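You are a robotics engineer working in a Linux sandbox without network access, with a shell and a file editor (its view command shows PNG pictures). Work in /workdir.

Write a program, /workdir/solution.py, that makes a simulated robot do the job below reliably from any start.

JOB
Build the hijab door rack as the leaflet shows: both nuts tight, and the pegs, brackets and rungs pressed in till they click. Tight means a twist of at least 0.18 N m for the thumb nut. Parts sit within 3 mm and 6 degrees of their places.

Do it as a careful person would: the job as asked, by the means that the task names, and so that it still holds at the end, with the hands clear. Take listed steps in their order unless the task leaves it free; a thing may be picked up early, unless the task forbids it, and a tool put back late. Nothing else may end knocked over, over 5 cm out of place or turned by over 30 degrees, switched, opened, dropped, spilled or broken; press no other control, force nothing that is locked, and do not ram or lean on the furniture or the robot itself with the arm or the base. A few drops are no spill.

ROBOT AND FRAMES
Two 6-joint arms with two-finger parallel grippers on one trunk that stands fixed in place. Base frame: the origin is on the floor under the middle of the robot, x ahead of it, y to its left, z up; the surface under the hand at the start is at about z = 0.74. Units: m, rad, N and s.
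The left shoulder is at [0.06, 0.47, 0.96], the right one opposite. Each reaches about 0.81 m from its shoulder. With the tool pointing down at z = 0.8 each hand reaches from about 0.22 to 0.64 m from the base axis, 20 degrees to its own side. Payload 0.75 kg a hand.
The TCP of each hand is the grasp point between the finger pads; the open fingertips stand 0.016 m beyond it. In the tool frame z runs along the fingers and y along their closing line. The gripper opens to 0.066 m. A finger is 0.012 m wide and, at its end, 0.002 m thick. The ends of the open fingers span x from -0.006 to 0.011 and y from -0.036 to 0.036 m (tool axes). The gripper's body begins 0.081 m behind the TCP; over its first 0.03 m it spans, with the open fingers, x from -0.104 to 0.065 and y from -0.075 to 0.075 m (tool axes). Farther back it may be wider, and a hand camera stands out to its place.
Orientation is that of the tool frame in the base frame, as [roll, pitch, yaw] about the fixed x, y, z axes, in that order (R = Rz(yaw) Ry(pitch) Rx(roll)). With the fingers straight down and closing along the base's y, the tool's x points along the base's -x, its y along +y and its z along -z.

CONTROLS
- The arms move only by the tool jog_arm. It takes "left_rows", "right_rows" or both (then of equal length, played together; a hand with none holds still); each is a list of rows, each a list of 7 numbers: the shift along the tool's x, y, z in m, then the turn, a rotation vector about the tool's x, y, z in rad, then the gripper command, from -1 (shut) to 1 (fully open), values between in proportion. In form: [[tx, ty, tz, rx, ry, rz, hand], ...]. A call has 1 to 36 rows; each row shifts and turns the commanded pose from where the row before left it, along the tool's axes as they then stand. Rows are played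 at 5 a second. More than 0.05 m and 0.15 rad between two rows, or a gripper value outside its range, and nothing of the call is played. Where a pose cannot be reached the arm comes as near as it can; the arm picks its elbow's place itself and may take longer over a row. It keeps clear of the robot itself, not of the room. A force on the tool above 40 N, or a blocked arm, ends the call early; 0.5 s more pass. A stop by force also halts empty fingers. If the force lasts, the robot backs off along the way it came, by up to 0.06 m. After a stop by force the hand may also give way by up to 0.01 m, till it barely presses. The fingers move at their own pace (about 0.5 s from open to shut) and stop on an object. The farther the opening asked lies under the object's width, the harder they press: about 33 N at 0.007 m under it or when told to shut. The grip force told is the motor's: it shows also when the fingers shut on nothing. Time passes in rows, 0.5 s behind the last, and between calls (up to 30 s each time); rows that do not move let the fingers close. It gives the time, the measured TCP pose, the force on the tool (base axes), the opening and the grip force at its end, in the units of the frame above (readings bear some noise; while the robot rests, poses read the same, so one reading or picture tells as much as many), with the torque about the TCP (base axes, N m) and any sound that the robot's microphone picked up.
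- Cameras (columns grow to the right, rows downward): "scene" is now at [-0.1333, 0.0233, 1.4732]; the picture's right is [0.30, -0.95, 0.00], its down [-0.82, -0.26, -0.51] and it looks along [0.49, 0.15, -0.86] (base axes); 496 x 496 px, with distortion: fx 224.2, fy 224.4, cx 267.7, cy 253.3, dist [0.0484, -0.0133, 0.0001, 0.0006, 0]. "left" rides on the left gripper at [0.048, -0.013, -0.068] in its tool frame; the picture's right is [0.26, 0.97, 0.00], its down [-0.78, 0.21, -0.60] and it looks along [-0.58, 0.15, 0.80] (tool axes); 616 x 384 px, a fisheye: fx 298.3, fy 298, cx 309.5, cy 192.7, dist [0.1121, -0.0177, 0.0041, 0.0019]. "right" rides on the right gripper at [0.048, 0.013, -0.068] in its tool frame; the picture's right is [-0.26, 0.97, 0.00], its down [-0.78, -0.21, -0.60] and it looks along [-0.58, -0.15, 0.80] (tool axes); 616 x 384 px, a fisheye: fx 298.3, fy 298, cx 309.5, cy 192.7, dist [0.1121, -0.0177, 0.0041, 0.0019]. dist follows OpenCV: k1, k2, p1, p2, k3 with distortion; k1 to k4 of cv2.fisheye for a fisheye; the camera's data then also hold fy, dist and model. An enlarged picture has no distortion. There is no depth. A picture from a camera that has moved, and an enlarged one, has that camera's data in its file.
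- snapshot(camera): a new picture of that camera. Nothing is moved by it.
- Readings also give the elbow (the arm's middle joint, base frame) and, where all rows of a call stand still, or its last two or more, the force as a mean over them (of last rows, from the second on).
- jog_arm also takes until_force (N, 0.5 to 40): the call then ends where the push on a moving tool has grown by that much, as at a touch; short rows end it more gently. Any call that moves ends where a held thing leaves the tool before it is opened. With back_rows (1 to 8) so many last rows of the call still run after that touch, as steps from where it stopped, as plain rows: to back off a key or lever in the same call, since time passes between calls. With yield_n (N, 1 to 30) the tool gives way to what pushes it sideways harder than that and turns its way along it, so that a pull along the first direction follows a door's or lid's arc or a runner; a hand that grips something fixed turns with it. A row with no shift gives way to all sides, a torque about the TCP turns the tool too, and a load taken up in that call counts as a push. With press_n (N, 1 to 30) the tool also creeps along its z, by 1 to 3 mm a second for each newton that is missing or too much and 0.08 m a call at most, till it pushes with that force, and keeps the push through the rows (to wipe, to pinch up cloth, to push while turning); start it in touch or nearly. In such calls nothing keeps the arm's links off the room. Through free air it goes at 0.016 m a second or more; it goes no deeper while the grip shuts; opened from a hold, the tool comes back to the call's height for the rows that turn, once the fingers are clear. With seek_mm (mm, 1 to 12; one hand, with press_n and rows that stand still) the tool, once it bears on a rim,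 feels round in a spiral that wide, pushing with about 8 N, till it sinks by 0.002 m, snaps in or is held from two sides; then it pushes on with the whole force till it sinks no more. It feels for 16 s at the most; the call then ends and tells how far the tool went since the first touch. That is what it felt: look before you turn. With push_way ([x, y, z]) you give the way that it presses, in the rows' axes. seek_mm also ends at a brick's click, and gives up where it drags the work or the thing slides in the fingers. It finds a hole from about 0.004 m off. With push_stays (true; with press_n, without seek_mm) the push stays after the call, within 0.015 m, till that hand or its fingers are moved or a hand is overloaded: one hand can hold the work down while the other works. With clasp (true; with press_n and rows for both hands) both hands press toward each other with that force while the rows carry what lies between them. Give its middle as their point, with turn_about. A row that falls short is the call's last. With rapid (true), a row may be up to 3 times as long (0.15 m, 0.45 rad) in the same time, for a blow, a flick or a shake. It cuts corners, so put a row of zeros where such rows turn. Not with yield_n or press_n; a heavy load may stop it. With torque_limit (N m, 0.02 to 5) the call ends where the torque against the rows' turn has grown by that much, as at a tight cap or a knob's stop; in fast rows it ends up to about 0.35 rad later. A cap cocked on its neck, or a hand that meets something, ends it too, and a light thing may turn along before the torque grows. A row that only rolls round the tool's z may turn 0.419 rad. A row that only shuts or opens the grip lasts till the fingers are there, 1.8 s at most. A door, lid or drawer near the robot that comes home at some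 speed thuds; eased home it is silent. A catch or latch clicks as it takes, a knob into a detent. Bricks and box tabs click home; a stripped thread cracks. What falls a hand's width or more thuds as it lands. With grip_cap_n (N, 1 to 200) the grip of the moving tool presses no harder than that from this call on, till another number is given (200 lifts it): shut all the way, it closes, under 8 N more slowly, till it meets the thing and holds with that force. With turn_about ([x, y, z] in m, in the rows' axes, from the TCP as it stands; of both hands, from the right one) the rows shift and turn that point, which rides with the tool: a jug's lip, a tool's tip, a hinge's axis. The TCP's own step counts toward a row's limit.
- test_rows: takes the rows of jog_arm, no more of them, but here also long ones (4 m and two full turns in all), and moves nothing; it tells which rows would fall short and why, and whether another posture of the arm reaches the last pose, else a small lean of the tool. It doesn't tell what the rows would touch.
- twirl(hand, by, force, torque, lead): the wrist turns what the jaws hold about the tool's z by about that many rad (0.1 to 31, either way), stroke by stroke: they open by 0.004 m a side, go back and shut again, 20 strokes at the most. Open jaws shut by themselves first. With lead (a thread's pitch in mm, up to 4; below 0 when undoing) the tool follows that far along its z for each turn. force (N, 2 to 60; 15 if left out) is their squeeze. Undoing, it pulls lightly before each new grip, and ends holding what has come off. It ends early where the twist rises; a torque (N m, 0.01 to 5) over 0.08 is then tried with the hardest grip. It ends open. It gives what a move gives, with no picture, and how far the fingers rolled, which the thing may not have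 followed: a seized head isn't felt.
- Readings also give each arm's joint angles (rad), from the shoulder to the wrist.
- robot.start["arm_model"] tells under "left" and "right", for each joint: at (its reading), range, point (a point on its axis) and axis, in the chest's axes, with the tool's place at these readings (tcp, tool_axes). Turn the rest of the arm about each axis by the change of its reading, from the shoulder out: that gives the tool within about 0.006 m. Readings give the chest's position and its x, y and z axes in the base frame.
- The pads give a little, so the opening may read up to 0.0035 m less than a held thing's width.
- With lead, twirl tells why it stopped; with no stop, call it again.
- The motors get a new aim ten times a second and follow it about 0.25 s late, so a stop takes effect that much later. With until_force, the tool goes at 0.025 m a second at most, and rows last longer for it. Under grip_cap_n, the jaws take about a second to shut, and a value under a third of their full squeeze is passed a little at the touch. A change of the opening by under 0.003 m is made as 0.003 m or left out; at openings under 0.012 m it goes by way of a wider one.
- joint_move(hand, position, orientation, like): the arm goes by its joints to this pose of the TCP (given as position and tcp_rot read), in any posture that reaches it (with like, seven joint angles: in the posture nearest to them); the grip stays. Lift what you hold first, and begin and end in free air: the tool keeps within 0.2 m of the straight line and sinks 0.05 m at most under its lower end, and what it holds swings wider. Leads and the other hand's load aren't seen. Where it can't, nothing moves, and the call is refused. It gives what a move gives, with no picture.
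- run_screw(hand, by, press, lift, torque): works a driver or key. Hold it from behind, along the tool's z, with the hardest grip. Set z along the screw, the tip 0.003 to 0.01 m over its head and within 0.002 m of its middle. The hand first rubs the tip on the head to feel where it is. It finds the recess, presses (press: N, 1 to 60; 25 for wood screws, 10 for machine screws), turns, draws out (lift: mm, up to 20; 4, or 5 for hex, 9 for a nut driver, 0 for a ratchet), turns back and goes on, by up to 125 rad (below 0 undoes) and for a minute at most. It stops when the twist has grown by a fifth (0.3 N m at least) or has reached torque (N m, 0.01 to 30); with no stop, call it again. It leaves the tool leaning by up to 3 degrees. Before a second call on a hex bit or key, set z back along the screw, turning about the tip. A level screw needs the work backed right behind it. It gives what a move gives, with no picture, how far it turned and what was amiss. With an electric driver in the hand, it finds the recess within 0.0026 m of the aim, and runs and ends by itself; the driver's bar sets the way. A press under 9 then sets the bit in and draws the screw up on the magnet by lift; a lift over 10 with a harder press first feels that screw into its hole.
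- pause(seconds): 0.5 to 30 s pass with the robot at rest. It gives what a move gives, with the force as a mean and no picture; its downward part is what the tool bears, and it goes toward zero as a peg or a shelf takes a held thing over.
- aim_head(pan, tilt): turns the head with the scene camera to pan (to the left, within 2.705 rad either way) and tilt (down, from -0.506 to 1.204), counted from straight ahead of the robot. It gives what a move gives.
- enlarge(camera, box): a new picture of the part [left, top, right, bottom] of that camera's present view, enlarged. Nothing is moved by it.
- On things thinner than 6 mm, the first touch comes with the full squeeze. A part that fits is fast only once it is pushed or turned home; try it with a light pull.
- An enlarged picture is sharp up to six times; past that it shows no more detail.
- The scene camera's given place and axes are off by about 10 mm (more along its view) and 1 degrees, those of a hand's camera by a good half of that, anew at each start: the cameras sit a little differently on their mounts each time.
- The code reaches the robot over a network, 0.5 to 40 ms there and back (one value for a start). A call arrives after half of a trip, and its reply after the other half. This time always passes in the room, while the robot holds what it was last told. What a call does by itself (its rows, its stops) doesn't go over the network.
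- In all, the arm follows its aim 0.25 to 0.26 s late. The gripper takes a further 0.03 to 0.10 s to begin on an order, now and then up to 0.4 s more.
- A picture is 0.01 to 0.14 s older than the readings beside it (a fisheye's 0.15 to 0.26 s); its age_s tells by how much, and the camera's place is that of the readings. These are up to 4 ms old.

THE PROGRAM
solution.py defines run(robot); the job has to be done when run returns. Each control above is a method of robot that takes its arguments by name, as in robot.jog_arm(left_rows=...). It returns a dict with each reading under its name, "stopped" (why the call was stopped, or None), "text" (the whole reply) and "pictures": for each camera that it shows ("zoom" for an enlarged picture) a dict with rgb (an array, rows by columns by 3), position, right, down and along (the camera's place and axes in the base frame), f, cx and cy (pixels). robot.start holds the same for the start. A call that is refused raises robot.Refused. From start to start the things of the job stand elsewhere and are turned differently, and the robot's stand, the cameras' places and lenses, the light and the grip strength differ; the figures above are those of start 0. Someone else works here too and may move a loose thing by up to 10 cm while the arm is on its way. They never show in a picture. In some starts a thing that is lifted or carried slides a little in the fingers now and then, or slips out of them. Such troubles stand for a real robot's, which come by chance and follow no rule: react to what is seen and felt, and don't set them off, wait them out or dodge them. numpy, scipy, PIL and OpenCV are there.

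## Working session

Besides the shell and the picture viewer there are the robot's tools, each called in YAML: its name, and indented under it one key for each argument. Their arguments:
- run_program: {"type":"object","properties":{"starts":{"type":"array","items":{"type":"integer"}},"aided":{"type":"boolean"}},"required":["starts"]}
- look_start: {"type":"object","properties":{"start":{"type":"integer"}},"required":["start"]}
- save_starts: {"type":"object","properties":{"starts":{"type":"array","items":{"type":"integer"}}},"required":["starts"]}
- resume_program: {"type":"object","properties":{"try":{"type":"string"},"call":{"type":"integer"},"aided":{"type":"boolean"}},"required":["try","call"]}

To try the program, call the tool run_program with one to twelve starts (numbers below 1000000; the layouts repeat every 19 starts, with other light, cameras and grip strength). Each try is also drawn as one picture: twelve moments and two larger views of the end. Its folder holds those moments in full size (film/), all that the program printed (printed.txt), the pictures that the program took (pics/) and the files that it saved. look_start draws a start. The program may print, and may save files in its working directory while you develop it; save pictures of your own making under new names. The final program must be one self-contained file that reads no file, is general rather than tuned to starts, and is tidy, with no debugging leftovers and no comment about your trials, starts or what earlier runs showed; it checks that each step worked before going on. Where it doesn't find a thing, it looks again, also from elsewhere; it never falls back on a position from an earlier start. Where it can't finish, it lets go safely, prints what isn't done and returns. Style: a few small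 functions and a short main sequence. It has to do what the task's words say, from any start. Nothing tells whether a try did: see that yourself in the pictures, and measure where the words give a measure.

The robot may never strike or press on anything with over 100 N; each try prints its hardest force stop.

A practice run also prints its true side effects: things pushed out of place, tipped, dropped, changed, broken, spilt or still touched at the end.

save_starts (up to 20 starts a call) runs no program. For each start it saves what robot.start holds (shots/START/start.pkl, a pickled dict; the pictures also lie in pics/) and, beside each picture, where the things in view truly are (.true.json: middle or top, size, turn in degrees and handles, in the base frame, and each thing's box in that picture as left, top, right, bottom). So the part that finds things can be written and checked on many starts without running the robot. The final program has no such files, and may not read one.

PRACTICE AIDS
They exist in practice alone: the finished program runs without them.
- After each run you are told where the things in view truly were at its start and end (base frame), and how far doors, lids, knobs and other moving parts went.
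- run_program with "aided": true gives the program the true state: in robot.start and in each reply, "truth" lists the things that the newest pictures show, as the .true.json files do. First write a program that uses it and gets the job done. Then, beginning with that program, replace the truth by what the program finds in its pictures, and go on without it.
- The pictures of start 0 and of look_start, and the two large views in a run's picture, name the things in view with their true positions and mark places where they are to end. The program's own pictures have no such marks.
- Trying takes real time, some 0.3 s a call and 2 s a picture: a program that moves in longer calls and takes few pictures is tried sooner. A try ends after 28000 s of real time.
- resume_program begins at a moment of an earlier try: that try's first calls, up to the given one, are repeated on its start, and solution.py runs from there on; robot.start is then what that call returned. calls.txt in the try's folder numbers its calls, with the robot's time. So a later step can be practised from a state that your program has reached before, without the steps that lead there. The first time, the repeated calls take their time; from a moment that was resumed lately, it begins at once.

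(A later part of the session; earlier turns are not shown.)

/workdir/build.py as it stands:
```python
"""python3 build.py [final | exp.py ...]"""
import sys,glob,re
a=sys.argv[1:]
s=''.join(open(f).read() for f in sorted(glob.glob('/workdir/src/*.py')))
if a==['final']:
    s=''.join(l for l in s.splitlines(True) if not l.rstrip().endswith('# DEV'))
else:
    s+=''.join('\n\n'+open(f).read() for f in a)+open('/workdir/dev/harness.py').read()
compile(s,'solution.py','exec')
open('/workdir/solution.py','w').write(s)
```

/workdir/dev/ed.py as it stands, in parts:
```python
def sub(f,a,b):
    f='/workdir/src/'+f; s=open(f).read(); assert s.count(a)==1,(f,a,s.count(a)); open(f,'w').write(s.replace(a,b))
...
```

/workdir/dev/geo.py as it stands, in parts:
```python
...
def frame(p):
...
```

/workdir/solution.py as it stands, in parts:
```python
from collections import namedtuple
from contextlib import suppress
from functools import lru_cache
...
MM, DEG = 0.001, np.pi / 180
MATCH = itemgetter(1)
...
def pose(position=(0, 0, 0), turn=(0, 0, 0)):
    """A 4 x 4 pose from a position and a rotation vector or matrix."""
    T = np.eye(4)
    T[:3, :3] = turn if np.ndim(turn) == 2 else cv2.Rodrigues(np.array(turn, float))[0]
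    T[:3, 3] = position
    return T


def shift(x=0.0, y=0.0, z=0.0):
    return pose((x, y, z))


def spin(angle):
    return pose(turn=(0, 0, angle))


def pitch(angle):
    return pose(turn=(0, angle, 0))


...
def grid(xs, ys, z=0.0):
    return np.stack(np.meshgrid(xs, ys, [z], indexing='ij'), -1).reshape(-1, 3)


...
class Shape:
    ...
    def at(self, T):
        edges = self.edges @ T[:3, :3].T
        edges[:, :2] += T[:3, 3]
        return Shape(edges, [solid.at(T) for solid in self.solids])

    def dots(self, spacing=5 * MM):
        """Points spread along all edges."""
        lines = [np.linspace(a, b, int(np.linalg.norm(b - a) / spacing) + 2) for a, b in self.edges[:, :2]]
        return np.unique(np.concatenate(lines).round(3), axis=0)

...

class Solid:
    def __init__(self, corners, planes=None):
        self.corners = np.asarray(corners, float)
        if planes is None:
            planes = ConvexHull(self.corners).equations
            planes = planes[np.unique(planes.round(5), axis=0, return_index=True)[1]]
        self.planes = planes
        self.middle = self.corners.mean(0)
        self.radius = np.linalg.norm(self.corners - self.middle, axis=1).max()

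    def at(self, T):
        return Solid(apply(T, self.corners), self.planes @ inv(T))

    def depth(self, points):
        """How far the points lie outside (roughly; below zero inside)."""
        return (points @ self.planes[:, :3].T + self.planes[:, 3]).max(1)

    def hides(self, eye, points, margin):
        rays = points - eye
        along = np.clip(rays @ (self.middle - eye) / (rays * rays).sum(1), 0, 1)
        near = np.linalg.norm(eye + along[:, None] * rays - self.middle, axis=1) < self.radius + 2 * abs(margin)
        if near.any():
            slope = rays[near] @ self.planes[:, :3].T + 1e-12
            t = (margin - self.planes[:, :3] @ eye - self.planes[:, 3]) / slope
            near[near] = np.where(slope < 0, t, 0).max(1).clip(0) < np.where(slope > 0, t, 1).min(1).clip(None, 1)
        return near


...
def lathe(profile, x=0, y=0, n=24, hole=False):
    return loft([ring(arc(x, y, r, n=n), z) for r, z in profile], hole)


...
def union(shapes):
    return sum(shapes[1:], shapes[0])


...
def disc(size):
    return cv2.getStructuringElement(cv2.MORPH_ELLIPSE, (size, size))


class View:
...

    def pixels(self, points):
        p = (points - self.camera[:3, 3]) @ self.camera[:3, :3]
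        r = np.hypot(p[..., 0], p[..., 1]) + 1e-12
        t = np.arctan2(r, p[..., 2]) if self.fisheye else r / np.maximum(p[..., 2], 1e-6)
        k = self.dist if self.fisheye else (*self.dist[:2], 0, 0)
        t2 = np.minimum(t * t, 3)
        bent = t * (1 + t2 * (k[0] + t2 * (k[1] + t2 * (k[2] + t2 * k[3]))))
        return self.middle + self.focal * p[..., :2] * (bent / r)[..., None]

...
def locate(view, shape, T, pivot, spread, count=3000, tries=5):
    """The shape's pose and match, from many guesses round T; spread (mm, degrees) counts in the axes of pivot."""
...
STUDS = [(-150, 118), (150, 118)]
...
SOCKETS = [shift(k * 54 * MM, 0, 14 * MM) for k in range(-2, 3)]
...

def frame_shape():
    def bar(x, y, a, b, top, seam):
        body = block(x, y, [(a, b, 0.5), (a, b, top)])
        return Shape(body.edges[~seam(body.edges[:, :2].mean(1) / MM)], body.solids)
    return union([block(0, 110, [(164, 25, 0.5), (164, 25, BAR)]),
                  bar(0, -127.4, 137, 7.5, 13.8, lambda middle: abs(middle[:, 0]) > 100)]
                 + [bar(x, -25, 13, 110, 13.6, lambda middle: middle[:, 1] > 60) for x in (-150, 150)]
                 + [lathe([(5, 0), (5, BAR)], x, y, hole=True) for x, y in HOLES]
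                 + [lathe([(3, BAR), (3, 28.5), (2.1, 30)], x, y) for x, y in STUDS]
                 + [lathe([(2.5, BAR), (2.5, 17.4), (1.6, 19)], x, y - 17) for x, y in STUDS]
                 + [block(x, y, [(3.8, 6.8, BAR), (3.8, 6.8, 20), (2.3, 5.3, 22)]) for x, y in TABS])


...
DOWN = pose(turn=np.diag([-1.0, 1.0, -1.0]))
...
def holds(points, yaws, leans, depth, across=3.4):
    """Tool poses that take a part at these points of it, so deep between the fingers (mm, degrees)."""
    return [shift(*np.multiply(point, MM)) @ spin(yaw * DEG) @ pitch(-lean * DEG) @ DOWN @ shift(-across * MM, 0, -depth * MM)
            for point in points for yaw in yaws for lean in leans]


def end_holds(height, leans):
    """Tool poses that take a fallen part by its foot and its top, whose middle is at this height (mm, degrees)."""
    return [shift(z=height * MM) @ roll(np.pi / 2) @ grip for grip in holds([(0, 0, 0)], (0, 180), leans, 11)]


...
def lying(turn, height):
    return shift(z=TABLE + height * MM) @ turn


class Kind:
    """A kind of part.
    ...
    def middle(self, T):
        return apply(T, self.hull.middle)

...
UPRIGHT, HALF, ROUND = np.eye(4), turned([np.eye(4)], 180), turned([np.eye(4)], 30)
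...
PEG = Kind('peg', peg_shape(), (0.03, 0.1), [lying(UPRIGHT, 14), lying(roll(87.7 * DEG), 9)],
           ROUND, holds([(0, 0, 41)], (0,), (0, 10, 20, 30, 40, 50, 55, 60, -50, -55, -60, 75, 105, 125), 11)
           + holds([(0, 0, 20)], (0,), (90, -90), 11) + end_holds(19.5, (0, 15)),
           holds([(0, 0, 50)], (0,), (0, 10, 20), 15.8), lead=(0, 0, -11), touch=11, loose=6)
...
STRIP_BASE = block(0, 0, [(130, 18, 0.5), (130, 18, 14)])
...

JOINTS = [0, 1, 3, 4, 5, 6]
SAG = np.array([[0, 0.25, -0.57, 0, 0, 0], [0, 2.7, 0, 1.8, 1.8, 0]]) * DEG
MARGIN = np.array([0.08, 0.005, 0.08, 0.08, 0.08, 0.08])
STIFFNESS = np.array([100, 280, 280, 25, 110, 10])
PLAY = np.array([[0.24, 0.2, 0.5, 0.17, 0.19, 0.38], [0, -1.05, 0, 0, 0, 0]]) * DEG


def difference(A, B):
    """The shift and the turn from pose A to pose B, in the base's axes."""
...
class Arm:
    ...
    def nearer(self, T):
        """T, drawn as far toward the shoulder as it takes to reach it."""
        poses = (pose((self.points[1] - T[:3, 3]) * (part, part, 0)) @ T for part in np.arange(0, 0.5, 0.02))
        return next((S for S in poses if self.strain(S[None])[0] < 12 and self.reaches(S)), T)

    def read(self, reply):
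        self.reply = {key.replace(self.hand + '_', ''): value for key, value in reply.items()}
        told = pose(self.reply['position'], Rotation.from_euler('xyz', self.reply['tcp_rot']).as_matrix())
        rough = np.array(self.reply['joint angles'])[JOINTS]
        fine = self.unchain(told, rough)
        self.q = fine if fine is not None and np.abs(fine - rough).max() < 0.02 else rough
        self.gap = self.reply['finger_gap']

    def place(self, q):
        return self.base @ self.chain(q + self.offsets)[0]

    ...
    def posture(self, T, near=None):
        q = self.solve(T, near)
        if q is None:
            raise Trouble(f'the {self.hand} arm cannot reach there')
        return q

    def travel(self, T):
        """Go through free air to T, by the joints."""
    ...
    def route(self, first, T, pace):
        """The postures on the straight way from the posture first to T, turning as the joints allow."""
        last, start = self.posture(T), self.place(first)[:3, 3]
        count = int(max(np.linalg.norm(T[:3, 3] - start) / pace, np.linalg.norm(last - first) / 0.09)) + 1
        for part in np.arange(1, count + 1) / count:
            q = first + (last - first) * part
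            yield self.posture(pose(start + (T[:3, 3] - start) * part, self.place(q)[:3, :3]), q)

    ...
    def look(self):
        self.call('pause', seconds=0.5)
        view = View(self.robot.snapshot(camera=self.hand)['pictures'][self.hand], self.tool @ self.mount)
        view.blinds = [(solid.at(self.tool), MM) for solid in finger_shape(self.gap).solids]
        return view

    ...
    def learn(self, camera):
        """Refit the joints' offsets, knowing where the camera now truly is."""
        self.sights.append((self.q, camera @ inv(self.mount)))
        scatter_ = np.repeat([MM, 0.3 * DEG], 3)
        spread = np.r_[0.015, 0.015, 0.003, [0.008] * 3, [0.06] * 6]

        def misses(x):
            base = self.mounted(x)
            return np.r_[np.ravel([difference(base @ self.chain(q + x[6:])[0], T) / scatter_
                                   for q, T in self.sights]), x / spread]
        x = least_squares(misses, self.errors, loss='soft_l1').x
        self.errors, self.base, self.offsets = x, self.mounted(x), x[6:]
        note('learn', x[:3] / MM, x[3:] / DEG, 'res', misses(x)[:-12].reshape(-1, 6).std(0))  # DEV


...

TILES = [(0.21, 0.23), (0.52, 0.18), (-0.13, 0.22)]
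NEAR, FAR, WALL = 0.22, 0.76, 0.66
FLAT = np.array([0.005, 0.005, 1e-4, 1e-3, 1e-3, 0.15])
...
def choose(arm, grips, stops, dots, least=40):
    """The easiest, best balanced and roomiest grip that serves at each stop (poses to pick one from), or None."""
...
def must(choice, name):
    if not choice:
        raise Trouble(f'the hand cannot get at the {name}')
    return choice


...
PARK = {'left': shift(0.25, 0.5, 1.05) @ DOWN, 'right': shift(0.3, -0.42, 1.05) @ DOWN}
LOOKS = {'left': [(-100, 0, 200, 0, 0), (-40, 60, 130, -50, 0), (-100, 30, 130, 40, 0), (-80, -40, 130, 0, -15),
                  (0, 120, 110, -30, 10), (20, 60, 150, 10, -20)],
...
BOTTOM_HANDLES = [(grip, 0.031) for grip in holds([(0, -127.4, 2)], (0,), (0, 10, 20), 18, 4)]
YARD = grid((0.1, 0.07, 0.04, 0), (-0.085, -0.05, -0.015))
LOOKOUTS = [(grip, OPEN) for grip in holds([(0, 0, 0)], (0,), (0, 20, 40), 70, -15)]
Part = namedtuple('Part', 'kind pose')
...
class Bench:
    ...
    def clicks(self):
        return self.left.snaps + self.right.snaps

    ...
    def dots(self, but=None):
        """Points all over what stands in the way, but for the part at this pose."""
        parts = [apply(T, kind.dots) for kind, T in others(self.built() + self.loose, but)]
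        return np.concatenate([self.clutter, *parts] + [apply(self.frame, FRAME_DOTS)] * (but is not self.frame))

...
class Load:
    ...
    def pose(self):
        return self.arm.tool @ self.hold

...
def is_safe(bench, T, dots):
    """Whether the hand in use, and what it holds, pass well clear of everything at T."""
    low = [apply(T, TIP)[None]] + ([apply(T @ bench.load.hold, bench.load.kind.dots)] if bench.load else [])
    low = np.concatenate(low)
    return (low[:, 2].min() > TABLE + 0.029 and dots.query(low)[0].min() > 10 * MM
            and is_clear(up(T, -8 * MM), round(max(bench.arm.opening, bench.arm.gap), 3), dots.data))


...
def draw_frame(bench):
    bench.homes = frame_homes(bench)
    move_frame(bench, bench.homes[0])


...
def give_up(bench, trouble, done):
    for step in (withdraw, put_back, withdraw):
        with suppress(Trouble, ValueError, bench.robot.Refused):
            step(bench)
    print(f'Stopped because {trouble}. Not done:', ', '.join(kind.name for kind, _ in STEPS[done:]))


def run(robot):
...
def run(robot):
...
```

```bash
cd /workdir && sed -n 361,720p src/f_job.py; cat dev/ed.py dev/mockall.sh dev/sum.sh
```

```text
    """The next move with a fallen part, and whether that is to one of the upright goals; else it lays it ready for that."""
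    rest = max(kind.on_table, key=lambda rest: ((T @ kind.turns)[:, 2, :3] @ rest[2, :3]).max())
    places = np.array([S @ turn for S in spots(bench, kind, rest, apply(bench.frame, YARD)) for turn in kind.turns])
    handy = must(len(places) and len(goals) and choose(bench.left, kind.grips, [places, goals], bench.dots()), kind.name)
    for poses, least in ((goals, handy.strain + 10), (handy.poses[0] @ kind.turns, 40), (goals, 40), (places, 40)):
        for move in carries(bench, kind, [T], poses, least):
            return move, poses is goals
    raise Trouble(f'the hand cannot get at the {kind.name}')


def plan_staging(bench, kind, parts, places, seats=None, least=40):
    """A move of one of these parts, the farthest first, to one of the places; from there it must go to the seats, if given."""
    moves = carries(bench, kind, parts, spots(bench, kind, kind.on_table[0], places), 40)
    for move in sorted(moves, key=lambda move: (-round(move.poses[0][0, 3], 2), move.strain)):
        if seats is None or carries(bench, kind, move.poses[1:], seats, least):
            return move


def plan_fetch(bench, kind, seats):
    """The next move with a part of this kind, and whether that is to its seat; else it is to a handier place."""
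    parts, yard = [T for other, T in bench.loose if other is kind], apply(bench.frame, YARD)
    fallen = [T for T in parts if abs(T[2, 2]) < 0.7]
    if fallen and kind is PEG:
        return plan_raising(bench, kind, fallen[0], seats)
    if fallen and kind is BRACKET:
        return plan_raising(bench, kind, fallen[0], spots(bench, kind, kind.on_table[0], yard))[0], False
    parts = [T for T in parts if (np.abs(kind.middle(inv(bench.frame) @ T)) < FRAME_DOTS.max(0))[:2].all()] or parts
    direct = carries(bench, kind, parts, seats, 40)
    if direct and (direct[0].strain < 5 or kind in (PEG, RUNG)):
        return direct[0], True
    move = plan_staging(bench, kind, parts, yard, seats, min(direct[0].strain - 1, 8) if direct else 8)
    if direct and not move:
        return direct[0], True
    move = move or plan_staging(bench, kind, parts, bench.vacated) or plan_staging(bench, kind, parts, yard, seats)
    if kind is BRACKET and not move:
        move = plan_staging(bench, FAR_BRACKET, parts, [*bench.vacated, *yard])
    return must(move, kind.name), False


def topple(bench, T):
    """Turn a nut that lies on its head or its side toward upright, and let it fall on from there."""
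    tilt, height = (100, 15.6) if T[2, 2] < -0.5 else (45, 7.6)
    places = apply(bench.frame, YARD + (-0.04, 0.04, 0))
    rests = [lying(pitch(angle * DEG) @ spin(-15 * DEG), height) for angle in (tilt, -tilt)]
    goals = np.array([S for rest in rests for S in spots(bench, NUT, rest, places)])
    choice = must(next(iter(carries(bench, NUT, [T], goals, 40)), None), NUT.name)
    note('STAGE', 'nut', choice.arm.hand, choice.strain, choice.poses[0][:3, 3], choice.poses[1][:3, 3], np.arccos(-choice.grip[2, 2]) / DEG)  # DEV
    take(bench, NUT, choice)
    put_down(bench, choice.poses[1])
    T = bench.loose.pop().pose
    examine(bench, NUT, NUT.middle(T), [S for S in NUT.headings(NUT.on_table, 15) if S[:2, 2] @ T[:2, 2] > -0.1])


def fetch(bench, kind, seat):
    """Take a loose part so that it can go onto the seat, laying it ready first if need be."""
    for _ in range(6):
        find_missing(bench, kind)
        if kind is RUNG:
            sight_rungs(bench, survey(bench))
        fallen = [T for other, T in bench.loose if other is kind is NUT and T[2, 2] < 0.5]
        if fallen:
            topple(bench, fallen[0])
            continue
        choice, ready = plan_fetch(bench, kind, bench.frame @ seat @ kind.turns)
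        note('FETCH' if ready else 'STAGE', kind.name, choice.arm.hand, choice.strain, choice.poses[0][:3, 3], choice.poses[1][:3, 3], np.arccos(-choice.grip[2, 2]) / DEG)  # DEV
        take(bench, kind, choice)
        if ready:
            bench.load.seat = inv(bench.frame) @ choice.poses[1]
            return
        put_down(bench, choice.poses[1])
    raise Trouble(f'no hand can take a {kind.name} the right way')


def present(bench):
    """Hold the part beside its seat, where the camera sees both; gives the seat's pose."""
    load, arm, dots = bench.load, bench.use(bench.load.arm), cKDTree(bench.dots())
    over = up(bench.frame @ load.seat @ inv(load.hold), load.kind.touch + 0.019)
    beside = over @ shift(y=0.025 * np.sign((bench.frame - over)[:3, 3] @ over[:3, 1]))
    ahead = pose(over[:3, 0] * [-0.015, -0.015, 0]) @ beside
    stands = np.array([ahead, beside, over])
    costs = arm.strain(stands) + (0, 2, 6) + [0 if is_safe(bench, T, dots) else 50 for T in stands]
    glide(bench, arm, stands[np.argmin(costs)])
    view = arm.look()
    load.see(view)
    return see_frame(bench, view) @ load.seat


def feel_in(load, place, aside):
    """Lower the part onto its seat and rub it about lightly, till it sinks; gives its height over the seat."""
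    arm, kind = load.arm, load.kind
    arm.land(pose((*aside, kind.touch)) @ place @ inv(load.hold), load.lead, 0.9 * MM, 1.5 * MM)

    def height():
        return apply(inv(place) @ load.pose, kind.lead)[2] - kind.lead[2]
    circle, rubs = np.arange(12) * np.pi / 3, [4, 6.5]
    while height() > kind.loose + MM:
        before = height()
        arm.bear([(0, 0, -4)] * 2, load.lead)
        note('  feel', before / MM, apply(inv(place) @ load.pose, kind.lead) / MM - kind.lead / MM)  # DEV
        if height() > before - 0.7 * MM:
            if not rubs:
                break
            force = rubs.pop(0)
            arm.bear([(2 * np.cos(a), 2 * np.sin(a), -force) for a in circle] + [(0, 0, -force)], load.lead)
    arm.bear([(0, 0, 0)], load.lead)
    return height()


def insert(bench):
    """Put the held part loosely into its seat, and let it go only once it is seen to be in."""
    load, arm, kind = bench.load, bench.load.arm, bench.load.kind
    for tries in range(10):
        aside = 0.3 * MM * max(tries - 2, 0) ** 0.5 * np.array([np.cos(2.4 * tries), np.sin(2.4 * tries)])
        height = feel_in(load, present(bench), aside)
        note('TRY', kind.name, tries, height / MM)  # DEV
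        if height < kind.touch - 1.2 * MM:
            view = arm.look()
            load.see(view)
            lead = apply(inv(see_frame(bench, view) @ load.seat) @ load.pose, kind.lead) - kind.lead
            note('  in?', lead / MM)  # DEV
            if lead[2] < kind.touch - 2 * MM and np.linalg.norm(lead[:2]) < 4.5 * MM:
                bench.fitted.append(Part(kind, load.seat))
                return let_go(bench)
        arm.line(up(arm.goal, kind.touch - height + 0.012), pace=0.008)
    raise Trouble(f'the {kind.name} does not go in')


def inspect(bench):
    """Look at the part that was put in last; gives its seat's pose and its own."""
    (kind, seat), view = bench.fitted[-1], bench.arm.look()
    blinds = list(view.blinds)
    place = see_frame(bench, view) @ seat
    view.blinds = blinds + [(solid.at(T), MM) for other, T in bench.built()[:-1] for solid in other.shape.solids]
    T, match = locate(view, kind.close, up(place, kind.loose / 2), place, (1, 1, 3, 2, 2, 10 if kind is NUT else 2))
    note('lies', kind.name, match, mm(inv(place) @ T))  # DEV
    show('lies', view, [(kind.shape, T)])  # DEV
    if match < 0.45:
        bench.fitted.pop()
        raise Trouble(f'the {kind.name} is not on its seat')
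    return place, T


def stand_over(bench, grips):
    """Bring an open hand over the part that was put in last, ready for one of these grips; gives that grip."""
    kind, place = bench.built()[-1]
    stops, dots = [up(place, kind.loose) @ kind.turns], bench.dots(place)
    choice = must(bench.arm and choose(bench.arm, grips, stops, dots, 5) or choose(bench.left, grips, stops, dots), kind.name)
    arm = bench.use(choice.arm)
    arm.opening = 0.042
    glide(bench, arm, up(choice.poses[0] @ choice.grip, 0.032))
    return inv(up(place, kind.loose)) @ choice.poses[0] @ choice.grip


# ---------------------------------------------------------------- making a part fast

STROKE = 2.6
TIGHT = 0.28
WRENCH = holds([(0, 0, 4.5)], (15,), (0,), 16, 0)[0]


def check_plate(bench):
    stand_over(bench, PLATE.grips)
    place, T = inspect(bench)
    if apart(PLATE.dots, place, T) > 4 * MM:
        bench.loose.append(Part(bench.fitted.pop().kind, T))
        raise Trouble('the plate does not lie flat')


def press_home(bench):
    """Press the part in with the shut fingertips till it clicks; one that stays stuck on top is to be taken anew."""
    kind = bench.fitted[-1].kind
    for presses in range(6):
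        thumb, arm = stand_over(bench, kind.thumbs), bench.arm
        place, T = inspect(bench)
        clicked, proud = bench.clicks() > bench.heard, (T - place)[2, 3] > 3 * MM
        if clicked and not proud:
            return
        if proud and not clicked and presses > 1 and kind is not PEG:
            bench.loose.append(Part(bench.fitted.pop().kind, T))
            break
        arm.opening = 0
        arm.land(pose(apply(T @ thumb, TIP) - apply(place @ thumb, TIP)) @ place @ thumb, TIP, 1.2 * MM, MM)
        arm.press(0.012)
        arm.line(up(arm.goal, 0.03), pace=0.015)
    raise Trouble(f'the {kind.name} does not click in')


def hold_frame(bench):
    """Bear on the frame's side with the right fingertips, so that it does not turn with the nut."""
    grips = [(grip, 0.0) for grip in holds([(150, -76, BAR + 2)], (165, 180), (35, 40), 15.8)]
    choice = must(choose(bench.right, grips, [bench.frame[None]], bench.dots()), 'frame')
    arm = bench.use(bench.right)
    arm.opening = 0
    glide(bench, arm, up(bench.frame @ choice.grip, 0.035))
    T = see_frame(bench, arm.look()) @ choice.grip
    arm.land(T, TIP, 2 * MM, MM)
    for _ in range(2):
        arm.bear([(0, 0, -9)] * 2, TIP)
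    note('holding', apply(inv(T) @ arm.tool, TIP) / MM - TIP / MM, arm.reply['contact_force'])  # DEV
    if np.linalg.norm(apply(inv(T) @ arm.tool, TIP) - TIP) > 7 * MM:
        raise Trouble('the right hand does not bear on the frame')
    bench.arm = None


def turn_nut(arm, height, idle):
    """One stroke with the gripped nut, slower as it nears its seat.

    Tells whether it has come tight: the twist has risen far enough, or so far that the nut forces the jaws apart.
    """
    free = min((height - 0.8 * MM) / MM * 2 * np.pi, arm.plan[5] + STROKE)
    if free > 0.3:
        arm.wind(free)
        idle.append(arm.reply['ft_torque'][2])
    twists, narrowest = [0, 0], arm.gap
    while np.mean(twists[-2:]) < TIGHT and np.mean(twists[-3:]) < TIGHT - 0.03:
        if arm.gap > narrowest + 0.8 * MM and max(twists) > TIGHT - 0.06:
            break
        if arm.gap < 23.5 * MM or arm.plan[5] < 0.05 - STROKE:
            return False
        arm.wind((4 if max(twists[-5:]) > 0.1 else 12) * DEG)
        twists.append(arm.reply['ft_torque'][2] - np.median(idle))
        narrowest = min(narrowest, arm.gap)
    note('twists', np.array(twists), np.array(idle))  # DEV
    return True


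def grip_nut(bench):
    """Roll the open hand back and take the nut by two flats, clear of the plate; gives its height over its seat."""
    arm, axis = bench.arm, TIP * [0, 0, 1]
    arm.wind(arm.plan[5] - STROKE)
    place, T = inspect(bench)
    grips = shift(*T[:2, 3], place[2, 3]) @ spin(heading(T)) @ ROUND @ WRENCH
    grip = max(grips, key=lambda S: S[:3, 0] @ arm.goal[:3, 0])

    def is_level():
        return abs(apply(arm.tool, axis)[2] - apply(grip, axis)[2]) < 3 * MM
    for _ in range(4):
        if not is_level():
            arm.land(grip, axis, 1.5 * MM)
        arm.centre(grip, axis)
        if is_level() and np.linalg.norm(arm.miss(axis)[:2]) < 2 * MM:
            break
    arm.grip(0)
    note('stroke', (T - place)[2, 3] / MM, arm.gap / MM, arm.miss(axis) / MM, _, (apply(arm.tool, axis)[2] - place[2, 3]) / MM)  # DEV
    if abs(arm.gap - 0.026) > 4 * MM:
        raise Trouble('the nut is not in the fingers')
    return (T - place)[2, 3]


def screw_down(bench):
    """Run the nut down stroke by stroke and tighten it, while the other hand holds the frame."""
    hold_frame(bench)
    stand_over(bench, [(WRENCH, 0.042)])
    arm, idle = bench.arm, [0.07]
    for _ in range(14):
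        tight = turn_nut(arm, grip_nut(bench), idle)
        arm.grip(0.042)
        if tight:
            break
    arm.line(up(arm.goal, 0.035))
    place, T = inspect(bench)
    bench.use(None)
    bench.right.bear([(0, 0, 0)], TIP)
    bench.use(bench.right).line(up(bench.right.goal, 0.04))
    if not tight or (T - place)[2, 3] > 1.5 * MM:
        raise Trouble('the nut does not run down')


# ---------------------------------------------------------------- the job

FASTEN = {PLATE: check_plate, NUT: screw_down, PEG: press_home, BRACKET: press_home, RUNG: press_home}


def get_ready(bench):
    """Find where the hands' cameras sit, and take both arms out of the head's view."""
    for arm in (bench.left, bench.right):
        arm.find_mount()
        arm.travel(PARK[arm.hand])


def draw_frame(bench):
    bench.homes = frame_homes(bench)
    move_frame(bench, bench.homes[0])


def install(bench, number):
    """Carry out this step of the leaflet, from whatever an earlier try at it has left."""
    kind, seat = STEPS[number]
    if not bench.load:
        move_frame(bench, bench.homes[kind not in (PLATE, NUT)])
    if len(bench.fitted) <= number:
        if not bench.load:
            fetch(bench, kind, seat)
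        bench.heard = bench.clicks()
        insert(bench)
    FASTEN[kind](bench)
    note('DONE', number, kind.name, max(bench.left.reply['time_s'], bench.right.reply['time_s']))  # DEV
    save(bench, number)  # DEV


def withdraw(bench):
    """Open the hands that hold no part, lift both and take them out of the way."""
    for arm in sorted((bench.left, bench.right), key=lambda arm: arm is not bench.arm):
        arm.call('pause', seconds=0.5)
        if bench.load and not bench.load.is_held():
            bench.load = None
        if not (bench.load and bench.load.arm is arm) and arm.gap > 2 * MM:
            arm.grip(min(arm.gap + SLACK, OPEN))
        arm.rise(np.clip(TABLE + 0.12 - arm.tool[2, 3], 0.005, 0.07))
        arm.travel(PARK[arm.hand])
    bench.arm = None


def put_back(bench):
    if bench.load:
        put_down(bench, bench.load.origin)


def persist(bench, step, *details):
    """Take a step. After trouble, look where the frame is and try again; now and then with a new grasp."""
    for tries in range(8):
        try:
            if tries:
                withdraw(bench)
                survey(bench)
            if bench.load and (bench.load.seat is None or tries % 3 == 2):
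                put_back(bench)
            return step(bench, *details)
        except (Trouble, ValueError, bench.robot.Refused) as trouble:
            note('TROUBLE', trouble, where(trouble))  # DEV
            reason = trouble
    raise Trouble(reason)


def give_up(bench, trouble, done):
    for step in (withdraw, put_back, withdraw):
        with suppress(Trouble, ValueError, bench.robot.Refused):
            step(bench)
    print(f'Stopped because {trouble}. Not done:', ', '.join(kind.name for kind, _ in STEPS[done:]))


def run(robot):
    bench, number = Bench(robot), 0
    try:
        persist(bench, get_ready)
        persist(bench, take_stock)
        persist(bench, calibrate, bench.left)
        persist(bench, draw_frame)
        persist(bench, calibrate, bench.right)
        save(bench, -1)  # DEV
        for number in range(len(STEPS)):
            persist(bench, install, number)
        persist(bench, Bench.use, None)
    except Trouble as trouble:
        give_up(bench, trouble, number)
def sub(f,a,b):
    f='/workdir/src/'+f; s=open(f).read(); assert s.count(a)==1,(f,a,s.count(a)); open(f,'w').write(s.replace(a,b))
def between(f,a,b,new):
    f='/workdir/src/'+f; s=open(f).read(); assert s.count(a)==1,(f,a,s.count(a)); i=s.index(a); j=s.index(b,i+1) if b else len(s); open(f,'w').write(s[:i]+new+s[j:])
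A,B,C,D,P,J='a_core.py b_parts.py c_arm.py d_find.py e_plan.py f_job.py'.split()
#!/bin/bash
cd /workdir; (python3 dev/mock.py 0 1 2 3 4 5 6 7 8 > /tmp/m1.txt 2>&1 & python3 dev/mock.py 9 10 11 12 13 14 15 16 17 18 > /tmp/m2.txt 2>&1; wait); cat /tmp/m1.txt /tmp/m2.txt | cut -c1-200 | awk '{printf "%s:%s ", $1, $0 ~ / ok / ? "ok" : $0}'; echo
#!/bin/bash
# summary of runs/NNN_*
for d in runs/$1_start*; do echo "== $d $(grep DONE $d/notes.txt | tail -1) tries: $(grep -E 'TRY' $d/notes.txt | awk '{printf "%s%s ", substr($3,1,2), $4}' | tr ' ' '\n' | grep -v 0$ | tr '\n' ' ')"; grep -E "TROUBLE|REFUSED|Traceback" $d/notes.txt | cut -c1-${2:-150} | awk '{k=$0; sub(/^\[[0-9]+\] /,"",k); if (k!=last) print "   " $0; last=k}' | head -${3:-6}; done
```

```bash
cd /workdir && rm -rf /tmp/src_pre_tidy && cp -r src /tmp/src_pre_tidy && python3 build.py final && cp solution.py /tmp/final_pre_tidy.py && wc -l solution.py && awk 'length>120 {print NR": "$0}' solution.py; cat dev/harness.py | head -80
```

```text
1657 solution.py
261:             self.fields[slack] = np.array([cv2.GaussianBlur(cv2.dilate(m, disc(2 * slack - 1)), (0, 0), slack / 2) for m in maps])
403:     return union([lathe([(8, 0), (8, 3)]), lathe([(14.25, 3), (14.25, 12)], n=12), lathe([(3.15, 0), (3.15, 12)], hole=True)])
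407:     return lathe([(9, 0), (9, 2.5), (5.4, 8.3), (5.4, 32), (10.5, 36.8), (10.5, 45.8), (7, 50)]) + lathe([(4, -11), (4.7, -10), (4.7, 0)])
418:     return [shift(*np.multiply(point, MM)) @ spin(yaw * DEG) @ pitch(-lean * DEG) @ DOWN @ shift(-across * MM, 0, -depth * MM)
444:     def __init__(self, name, shape, tint, rests, turns, grips=(), thumbs=(), lead=(0, 0, 0), touch=0, loose=0, close=None):
491:                + holds([(0, 0, 36)], (0,), (40, 45, 50), 12) + holds([(0, -10, 36)], (70, 90, 110), (35, 40, 45, 48, 51), 12)
492:                + holds([(0, 0, 16)], (0, 90), (70, 90, 110, 130, -70, -90, -110), 11) + end_holds(21, range(0, 180, 18)),
501: STRIP = Kind('strip of pegs', union([STRIP_BASE] + [PEG.shape.at(T) for T in SOCKETS]), PEG.tint, [lying(UPRIGHT, 0)], HALF)
1142:         if all(is_safe(bench, arm.place(q), dots) for q in [arm.posture(first), *arm.route(arm.posture(first), last, 0.015)]):
1152:         arm.travel(arm.nearer(pose(before[:3, 3] + np.multiply((x, y, z), MM)) @ spin(yaw * DEG) @ pitch(tilt * DEG) @ DOWN))
1174:     x = shoulder[0] + np.clip(np.sqrt(0.578 ** 2 - (shoulder[1] - y + STUDS[1][0] * MM) ** 2) - STUDS[1][1] * MM, 0.265, 0.33)
1234:         T, match = max((locate(view, kind.close, T, shift(*kind.middle(T)), (8, 8, 1, 4, 4, 6), 800, 2) for T in guesses), key=MATCH)
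1317:     """The next move with a fallen part, and whether that is to one of the upright goals; else it lays it ready for that."""
1320:     handy = must(len(places) and len(goals) and choose(bench.left, kind.grips, [places, goals], bench.dots()), kind.name)
1328:     """A move of one of these parts, the farthest first, to one of the places; from there it must go to the seats, if given."""
1456:     choice = must(bench.arm and choose(bench.arm, grips, stops, dots, 5) or choose(bench.left, grips, stops, dots), kind.name)


import pickle as _pickle, traceback as _tb, base64 as _b64, zlib as _zlib
np.set_printoptions(linewidth=200, suppress=True, precision=2)
_NOTES = []


def note(*what):
    _NOTES.append(f'[{Logged.calls}] ' + ' '.join(f'{w:.2f}' if isinstance(w, float) else str(w) for w in what))


def show(name, view, items, scale=1.25, box=None):
    im = (255 * (np.ascontiguousarray(view.rgb) / 255.) ** 0.7).astype(np.uint8)
    im = cv2.resize(im, None, fx=scale, fy=scale, interpolation=cv2.INTER_CUBIC)
    for k, (shape, T) in enumerate(items):
        p, _ = view.samples(shape, T, 6.0 / scale)
        for u, v in (view.pixels(apply(T, p)) + 0.5) * scale - 0.5:
            cv2.circle(im, (int(round(u * 16)), int(round(v * 16))), 10, [(0, 255, 0), (255, 0, 255), (0, 255, 255)][k % 3], -1, cv2.LINE_AA, 4)
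    cv2.imwrite(f'v{Logged.calls:04d}_{name}.jpg', im[..., ::-1], [cv2.IMWRITE_JPEG_QUALITY, 85])


def where(e):
    return '/'.join(f.name for f in _tb.extract_tb(e.__traceback__)[1:])


def mm(T):
    return twist(T) / ([MM] * 3 + [DEG] * 3)


def keep(name, thing):
    _pickle.dump(thing, open(f'k{Logged.calls:04d}_{name}.pkl', 'wb'))


def save(bench, number):
    d = {k: v for k, v in bench.__dict__.items() if k not in ('robot', 'left', 'right', 'arm', 'load')}
    for k in ('fitted', 'loose'):
        d[k] = [(kind.name, T) for kind, T in d[k]]
    for k in ('left', 'right'):
        d[k] = {a: b for a, b in getattr(bench, k).__dict__.items() if a != 'robot'}
    keep(f'state{number + 1}', dict(d, arm=bench.arm and bench.arm.hand, calls=Logged.calls, number=number + 1))
    open('notes.txt', 'w').write('\n'.join(_NOTES) + '\n')


def revive(robot, d):
    bench = Bench.__new__(Bench)
    bench.__dict__.update(d, robot=robot, load=None)
    kinds = {kind.name: kind for kind, _ in STEPS}
    for k in ('fitted', 'loose'):
        setattr(bench, k, [Part(kinds[name], T) for name, T in d[k]])
    for k in ('left', 'right'):
        arm = Arm.__new__(Arm)
        arm.__dict__.update(d[k], robot=robot)
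        setattr(bench, k, arm)
    bench.arm = d['arm'] and getattr(bench, d['arm'])
    Logged.calls = d['calls']
    return bench


class Logged:
    calls = 0

    def __init__(self, robot):
        self.robot, self.start, self.Refused, self.log = robot, robot.start, robot.Refused, []
        self.truth = robot.start.get('truth')

    def __getattr__(self, name):
        if name.startswith('_'):

        def call(**args):
            try:
                reply = getattr(self.robot, name)(**args)
            except self.Refused as e:
                note('REFUSED', name, e)
                raise
            Logged.calls += 1
            self.truth = reply.get('truth') or self.truth
            self.log.append((Logged.calls, name, args, {k: v for k, v in reply.items() if k != 'pictures'}))
            known = ('time_s', 'left_', 'right_', 'chest', 'head pan', 'left joints', 'right joints', 'stops so far', 'stopped in')
            extra = [l for l in reply['text'].split('\n') if l.strip() and not l.startswith(known)]
```

```bash
cd /workdir && cat > /tmp/tidy.py <<'EOF'
exec(open('/workdir/dev/ed.py').read())
sub(A, 'from collections import namedtuple\n', '''"""Build the hijab door rack: two plates, two thumb nuts, five pegs, six brackets and three rungs, in that order.

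The head's camera finds the frame and the parts by fitting models of their edges. Each arm learns the errors of its
readings by looking at the frame. Every part is then seen from near by, taken, seen in the fingers together with its
seat, felt into it and made fast: the nuts by their twist, the rest by a press till it clicks. A step that fails its
check is tried again after a new look.
"""
from collections import namedtuple
''')
sub(A, '''class Solid:
    def __init__''', '''class Solid:
    """A convex body: its corners and the planes of its faces."""

    def __init__''')
sub(A, '''    def hides(self, eye, points, margin):
''', '''    def hides(self, eye, points, margin):
        """Which points the body, grown by margin, hides from the eye."""
''')
sub(A, '''    def pixels(self, points):
''', '''    def pixels(self, points):
        """Where these points show in the picture."""
''')
sub(A, '''            self.fields[slack] = np.array([cv2.GaussianBlur(cv2.dilate(m, disc(2 * slack - 1)), (0, 0), slack / 2) for m in maps])
''', '''            widened = (cv2.dilate(m, disc(2 * slack - 1)) for m in maps)
            self.fields[slack] = np.array([cv2.GaussianBlur(m, (0, 0), slack / 2) for m in widened])
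''')
sub(B, '''def frame_shape():
''', '''def frame_shape():
    """The four bars, without the seams between them, and the holes, studs, pins and tabs."""
''')
sub(B, '''    return union([lathe([(8, 0), (8, 3)]), lathe([(14.25, 3), (14.25, 12)], n=12), lathe([(3.15, 0), (3.15, 12)], hole=True)])
''', '''    collar, head = lathe([(8, 0), (8, 3)]), lathe([(14.25, 3), (14.25, 12)], n=12)
    return collar + head + lathe([(3.15, 0), (3.15, 12)], hole=True)
''')
sub(B, '''    return lathe([(9, 0), (9, 2.5), (5.4, 8.3), (5.4, 32), (10.5, 36.8), (10.5, 45.8), (7, 50)]) + lathe([(4, -11), (4.7, -10), (4.7, 0)])
''', '''    body = lathe([(9, 0), (9, 2.5), (5.4, 8.3), (5.4, 32), (10.5, 36.8), (10.5, 45.8), (7, 50)])
    return body + lathe([(4, -11), (4.7, -10), (4.7, 0)])
''')
sub(B, '''    return [shift(*np.multiply(point, MM)) @ spin(yaw * DEG) @ pitch(-lean * DEG) @ DOWN @ shift(-across * MM, 0, -depth * MM)
''', '''    back = shift(-across * MM, 0, -depth * MM)
    return [shift(*np.multiply(point, MM)) @ spin(yaw * DEG) @ pitch(-lean * DEG) @ DOWN @ back
''')
sub(B, '''    def __init__(self, name, shape, tint, rests, turns, grips=(), thumbs=(), lead=(0, 0, 0), touch=0, loose=0, close=None):
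''', '''    def __init__(self, name, shape, tint, rests, turns, grips=(), thumbs=(),
                 lead=(0, 0, 0), touch=0, loose=0, close=None):
''')
sub(B, '''               + holds([(0, 0, 36)], (0,), (40, 45, 50), 12) + holds([(0, -10, 36)], (70, 90, 110), (35, 40, 45, 48, 51), 12)
               + holds([(0, 0, 16)], (0, 90), (70, 90, 110, 130, -70, -90, -110), 11) + end_holds(21, range(0, 180, 18)),
''', '''               + holds([(0, 0, 36)], (0,), (40, 45, 50), 12)
               + holds([(0, -10, 36)], (70, 90, 110), (35, 40, 45, 48, 51), 12)
               + holds([(0, 0, 16)], (0, 90), (70, 90, 110, 130, -70, -90, -110), 11)
               + end_holds(21, range(0, 180, 18)),
''')
sub(B, '''STRIP = Kind('strip of pegs', union([STRIP_BASE] + [PEG.shape.at(T) for T in SOCKETS]), PEG.tint, [lying(UPRIGHT, 0)], HALF)
''', '''STRIP = Kind('strip of pegs', union([STRIP_BASE] + [PEG.shape.at(T) for T in SOCKETS]), PEG.tint,
             [lying(UPRIGHT, 0)], HALF)
''')
sub(J, '''        if all(is_safe(bench, arm.place(q), dots) for q in [arm.posture(first), *arm.route(arm.posture(first), last, 0.015)]):
''', '''        start = arm.posture(first)
        if all(is_safe(bench, arm.place(q), dots) for q in [start, *arm.route(start, last, 0.015)]):
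''')
sub(J, '''        arm.travel(arm.nearer(pose(before[:3, 3] + np.multiply((x, y, z), MM)) @ spin(yaw * DEG) @ pitch(tilt * DEG) @ DOWN))
''', '''        spot = pose(before[:3, 3] + np.multiply((x, y, z), MM))
        arm.travel(arm.nearer(spot @ spin(yaw * DEG) @ pitch(tilt * DEG) @ DOWN))
''')
sub(J, '''    x = shoulder[0] + np.clip(np.sqrt(0.578 ** 2 - (shoulder[1] - y + STUDS[1][0] * MM) ** 2) - STUDS[1][1] * MM, 0.265, 0.33)
''', '''    ahead = np.sqrt(0.578 ** 2 - (shoulder[1] - y + STUDS[1][0] * MM) ** 2)
    x = shoulder[0] + np.clip(ahead - STUDS[1][1] * MM, 0.265, 0.33)
''')
sub(J, '''        T, match = max((locate(view, kind.close, T, shift(*kind.middle(T)), (8, 8, 1, 4, 4, 6), 800, 2) for T in guesses), key=MATCH)
''', '''        fits = (locate(view, kind.close, T, shift(*kind.middle(T)), (8, 8, 1, 4, 4, 6), 800, 2) for T in guesses)
        T, match = max(fits, key=MATCH)
''')
sub(J, '''    """The next move with a fallen part, and whether that is to one of the upright goals; else it lays it ready for that."""
''', '''    """The next move with a fallen part, and whether that is to one of the upright goals; else it lays it ready."""
''')
sub(J, '''    handy = must(len(places) and len(goals) and choose(bench.left, kind.grips, [places, goals], bench.dots()), kind.name)
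''', '''    handy = len(places) and len(goals) and choose(bench.left, kind.grips, [places, goals], bench.dots())
    must(handy, kind.name)
''')
sub(J, '''    """A move of one of these parts, the farthest first, to one of the places; from there it must go to the seats, if given."""
''', '''    """A move of one of these parts, the farthest first, to a place from which it can go on to the seats, if given."""
''')
sub(J, '''    choice = must(bench.arm and choose(bench.arm, grips, stops, dots, 5) or choose(bench.left, grips, stops, dots), kind.name)
''', '''    at_hand = bench.arm and choose(bench.arm, grips, stops, dots, 5)
    choice = must(at_hand or choose(bench.left, grips, stops, dots), kind.name)
''')
sub(J, '''def run(robot):
''', '''def run(robot):
    """Look, draw the frame within easy reach, and fit the parts in the leaflet's order."""
''')
sub(C, '''    def read(self, reply):
''', '''    def read(self, reply):
        """Take in a reply; the joint angles are worked out anew from the tool's pose, which reads finer."""
''')
sub(C, '''        scatter_ = np.repeat([MM, 0.3 * DEG], 3)
''', '''        noise = np.repeat([MM, 0.3 * DEG], 3)
''')
sub(C, '''[0], T) / scatter_
''', '''[0], T) / noise
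''')
sub(C, '''JOINTS = [0, 1, 3, 4, 5, 6]
SAG =''', '''JOINTS = [0, 1, 3, 4, 5, 6]
# Per joint: sag and play (fixed, and per metre of lever), room kept to its limits, and stiffness (N m / rad).
SAG =''')
sub(C, '''MARGIN = np.array([0.08, 0.005, 0.08, 0.08, 0.08, 0.08])
STIFFNESS = np.array([100, 280, 280, 25, 110, 10])
PLAY = np.array([[0.24, 0.2, 0.5, 0.17, 0.19, 0.38], [0, -1.05, 0, 0, 0, 0]]) * DEG
''', '''PLAY = np.array([[0.24, 0.2, 0.5, 0.17, 0.19, 0.38], [0, -1.05, 0, 0, 0, 0]]) * DEG
MARGIN = np.array([0.08, 0.005, 0.08, 0.08, 0.08, 0.08])
STIFFNESS = np.array([100, 280, 280, 25, 110, 10])
''')
sub(D, '''TILES = [(0.21, 0.23), (0.52, 0.18), (-0.13, 0.22)]
''', '''TILES = [(0.21, 0.23), (0.52, 0.18), (-0.13, 0.22)]  # strips of the table: middle and half width along y
''')
sub(J, '''LOOKS = {''', '''# Where a hand looks at the frame from: x, y, z from its middle (mm), yaw and tilt (degrees).
LOOKS = {''')
sub(J, '''YARD = grid((0.1, 0.07, 0.04, 0), (-0.085, -0.05, -0.015))
''', '''YARD = grid((0.1, 0.07, 0.04, 0), (-0.085, -0.05, -0.015))  # spots inside the frame to lay a part ready
''')
sub(J, '''STROKE = 2.6
TIGHT = 0.28
''', '''STROKE = 2.6  # the wrist rolls this far to either side (rad)
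TIGHT = 0.28  # N m over the idle twist; 0.18 is asked, the rest allows for the joints' friction
''')
sub(J, '''def draw_frame(bench):
''', '''def draw_frame(bench):
    """Draw the frame to where the hands reach all of it."""
''')
sub(J, '''def give_up(bench, trouble, done):
''', '''def give_up(bench, trouble, done):
    """Lay down what is held, take the hands clear and tell what is left to do."""
''')
EOF
python3 /tmp/tidy.py && python3 build.py final && awk 'length>120 {print NR": "$0}' solution.py; grep -n "DEV\|note(\|show(\|keep(" solution.py; diff <(cat /tmp/final_pre_tidy.py) solution.py | grep -c '^[<>]'; python3 build.py; time bash dev/mockall.sh
```

```text
78
0:ok 1:ok 2:ok 3:ok 4:ok 5:ok 6:ok 7:ok 8:ok 9:ok 10:ok 11:ok 12:ok 13:ok 14:ok 15:ok 16:ok 17:ok 18:ok 
real	4m23.488s
user	8m16.705s
sys	0m0.231s
```

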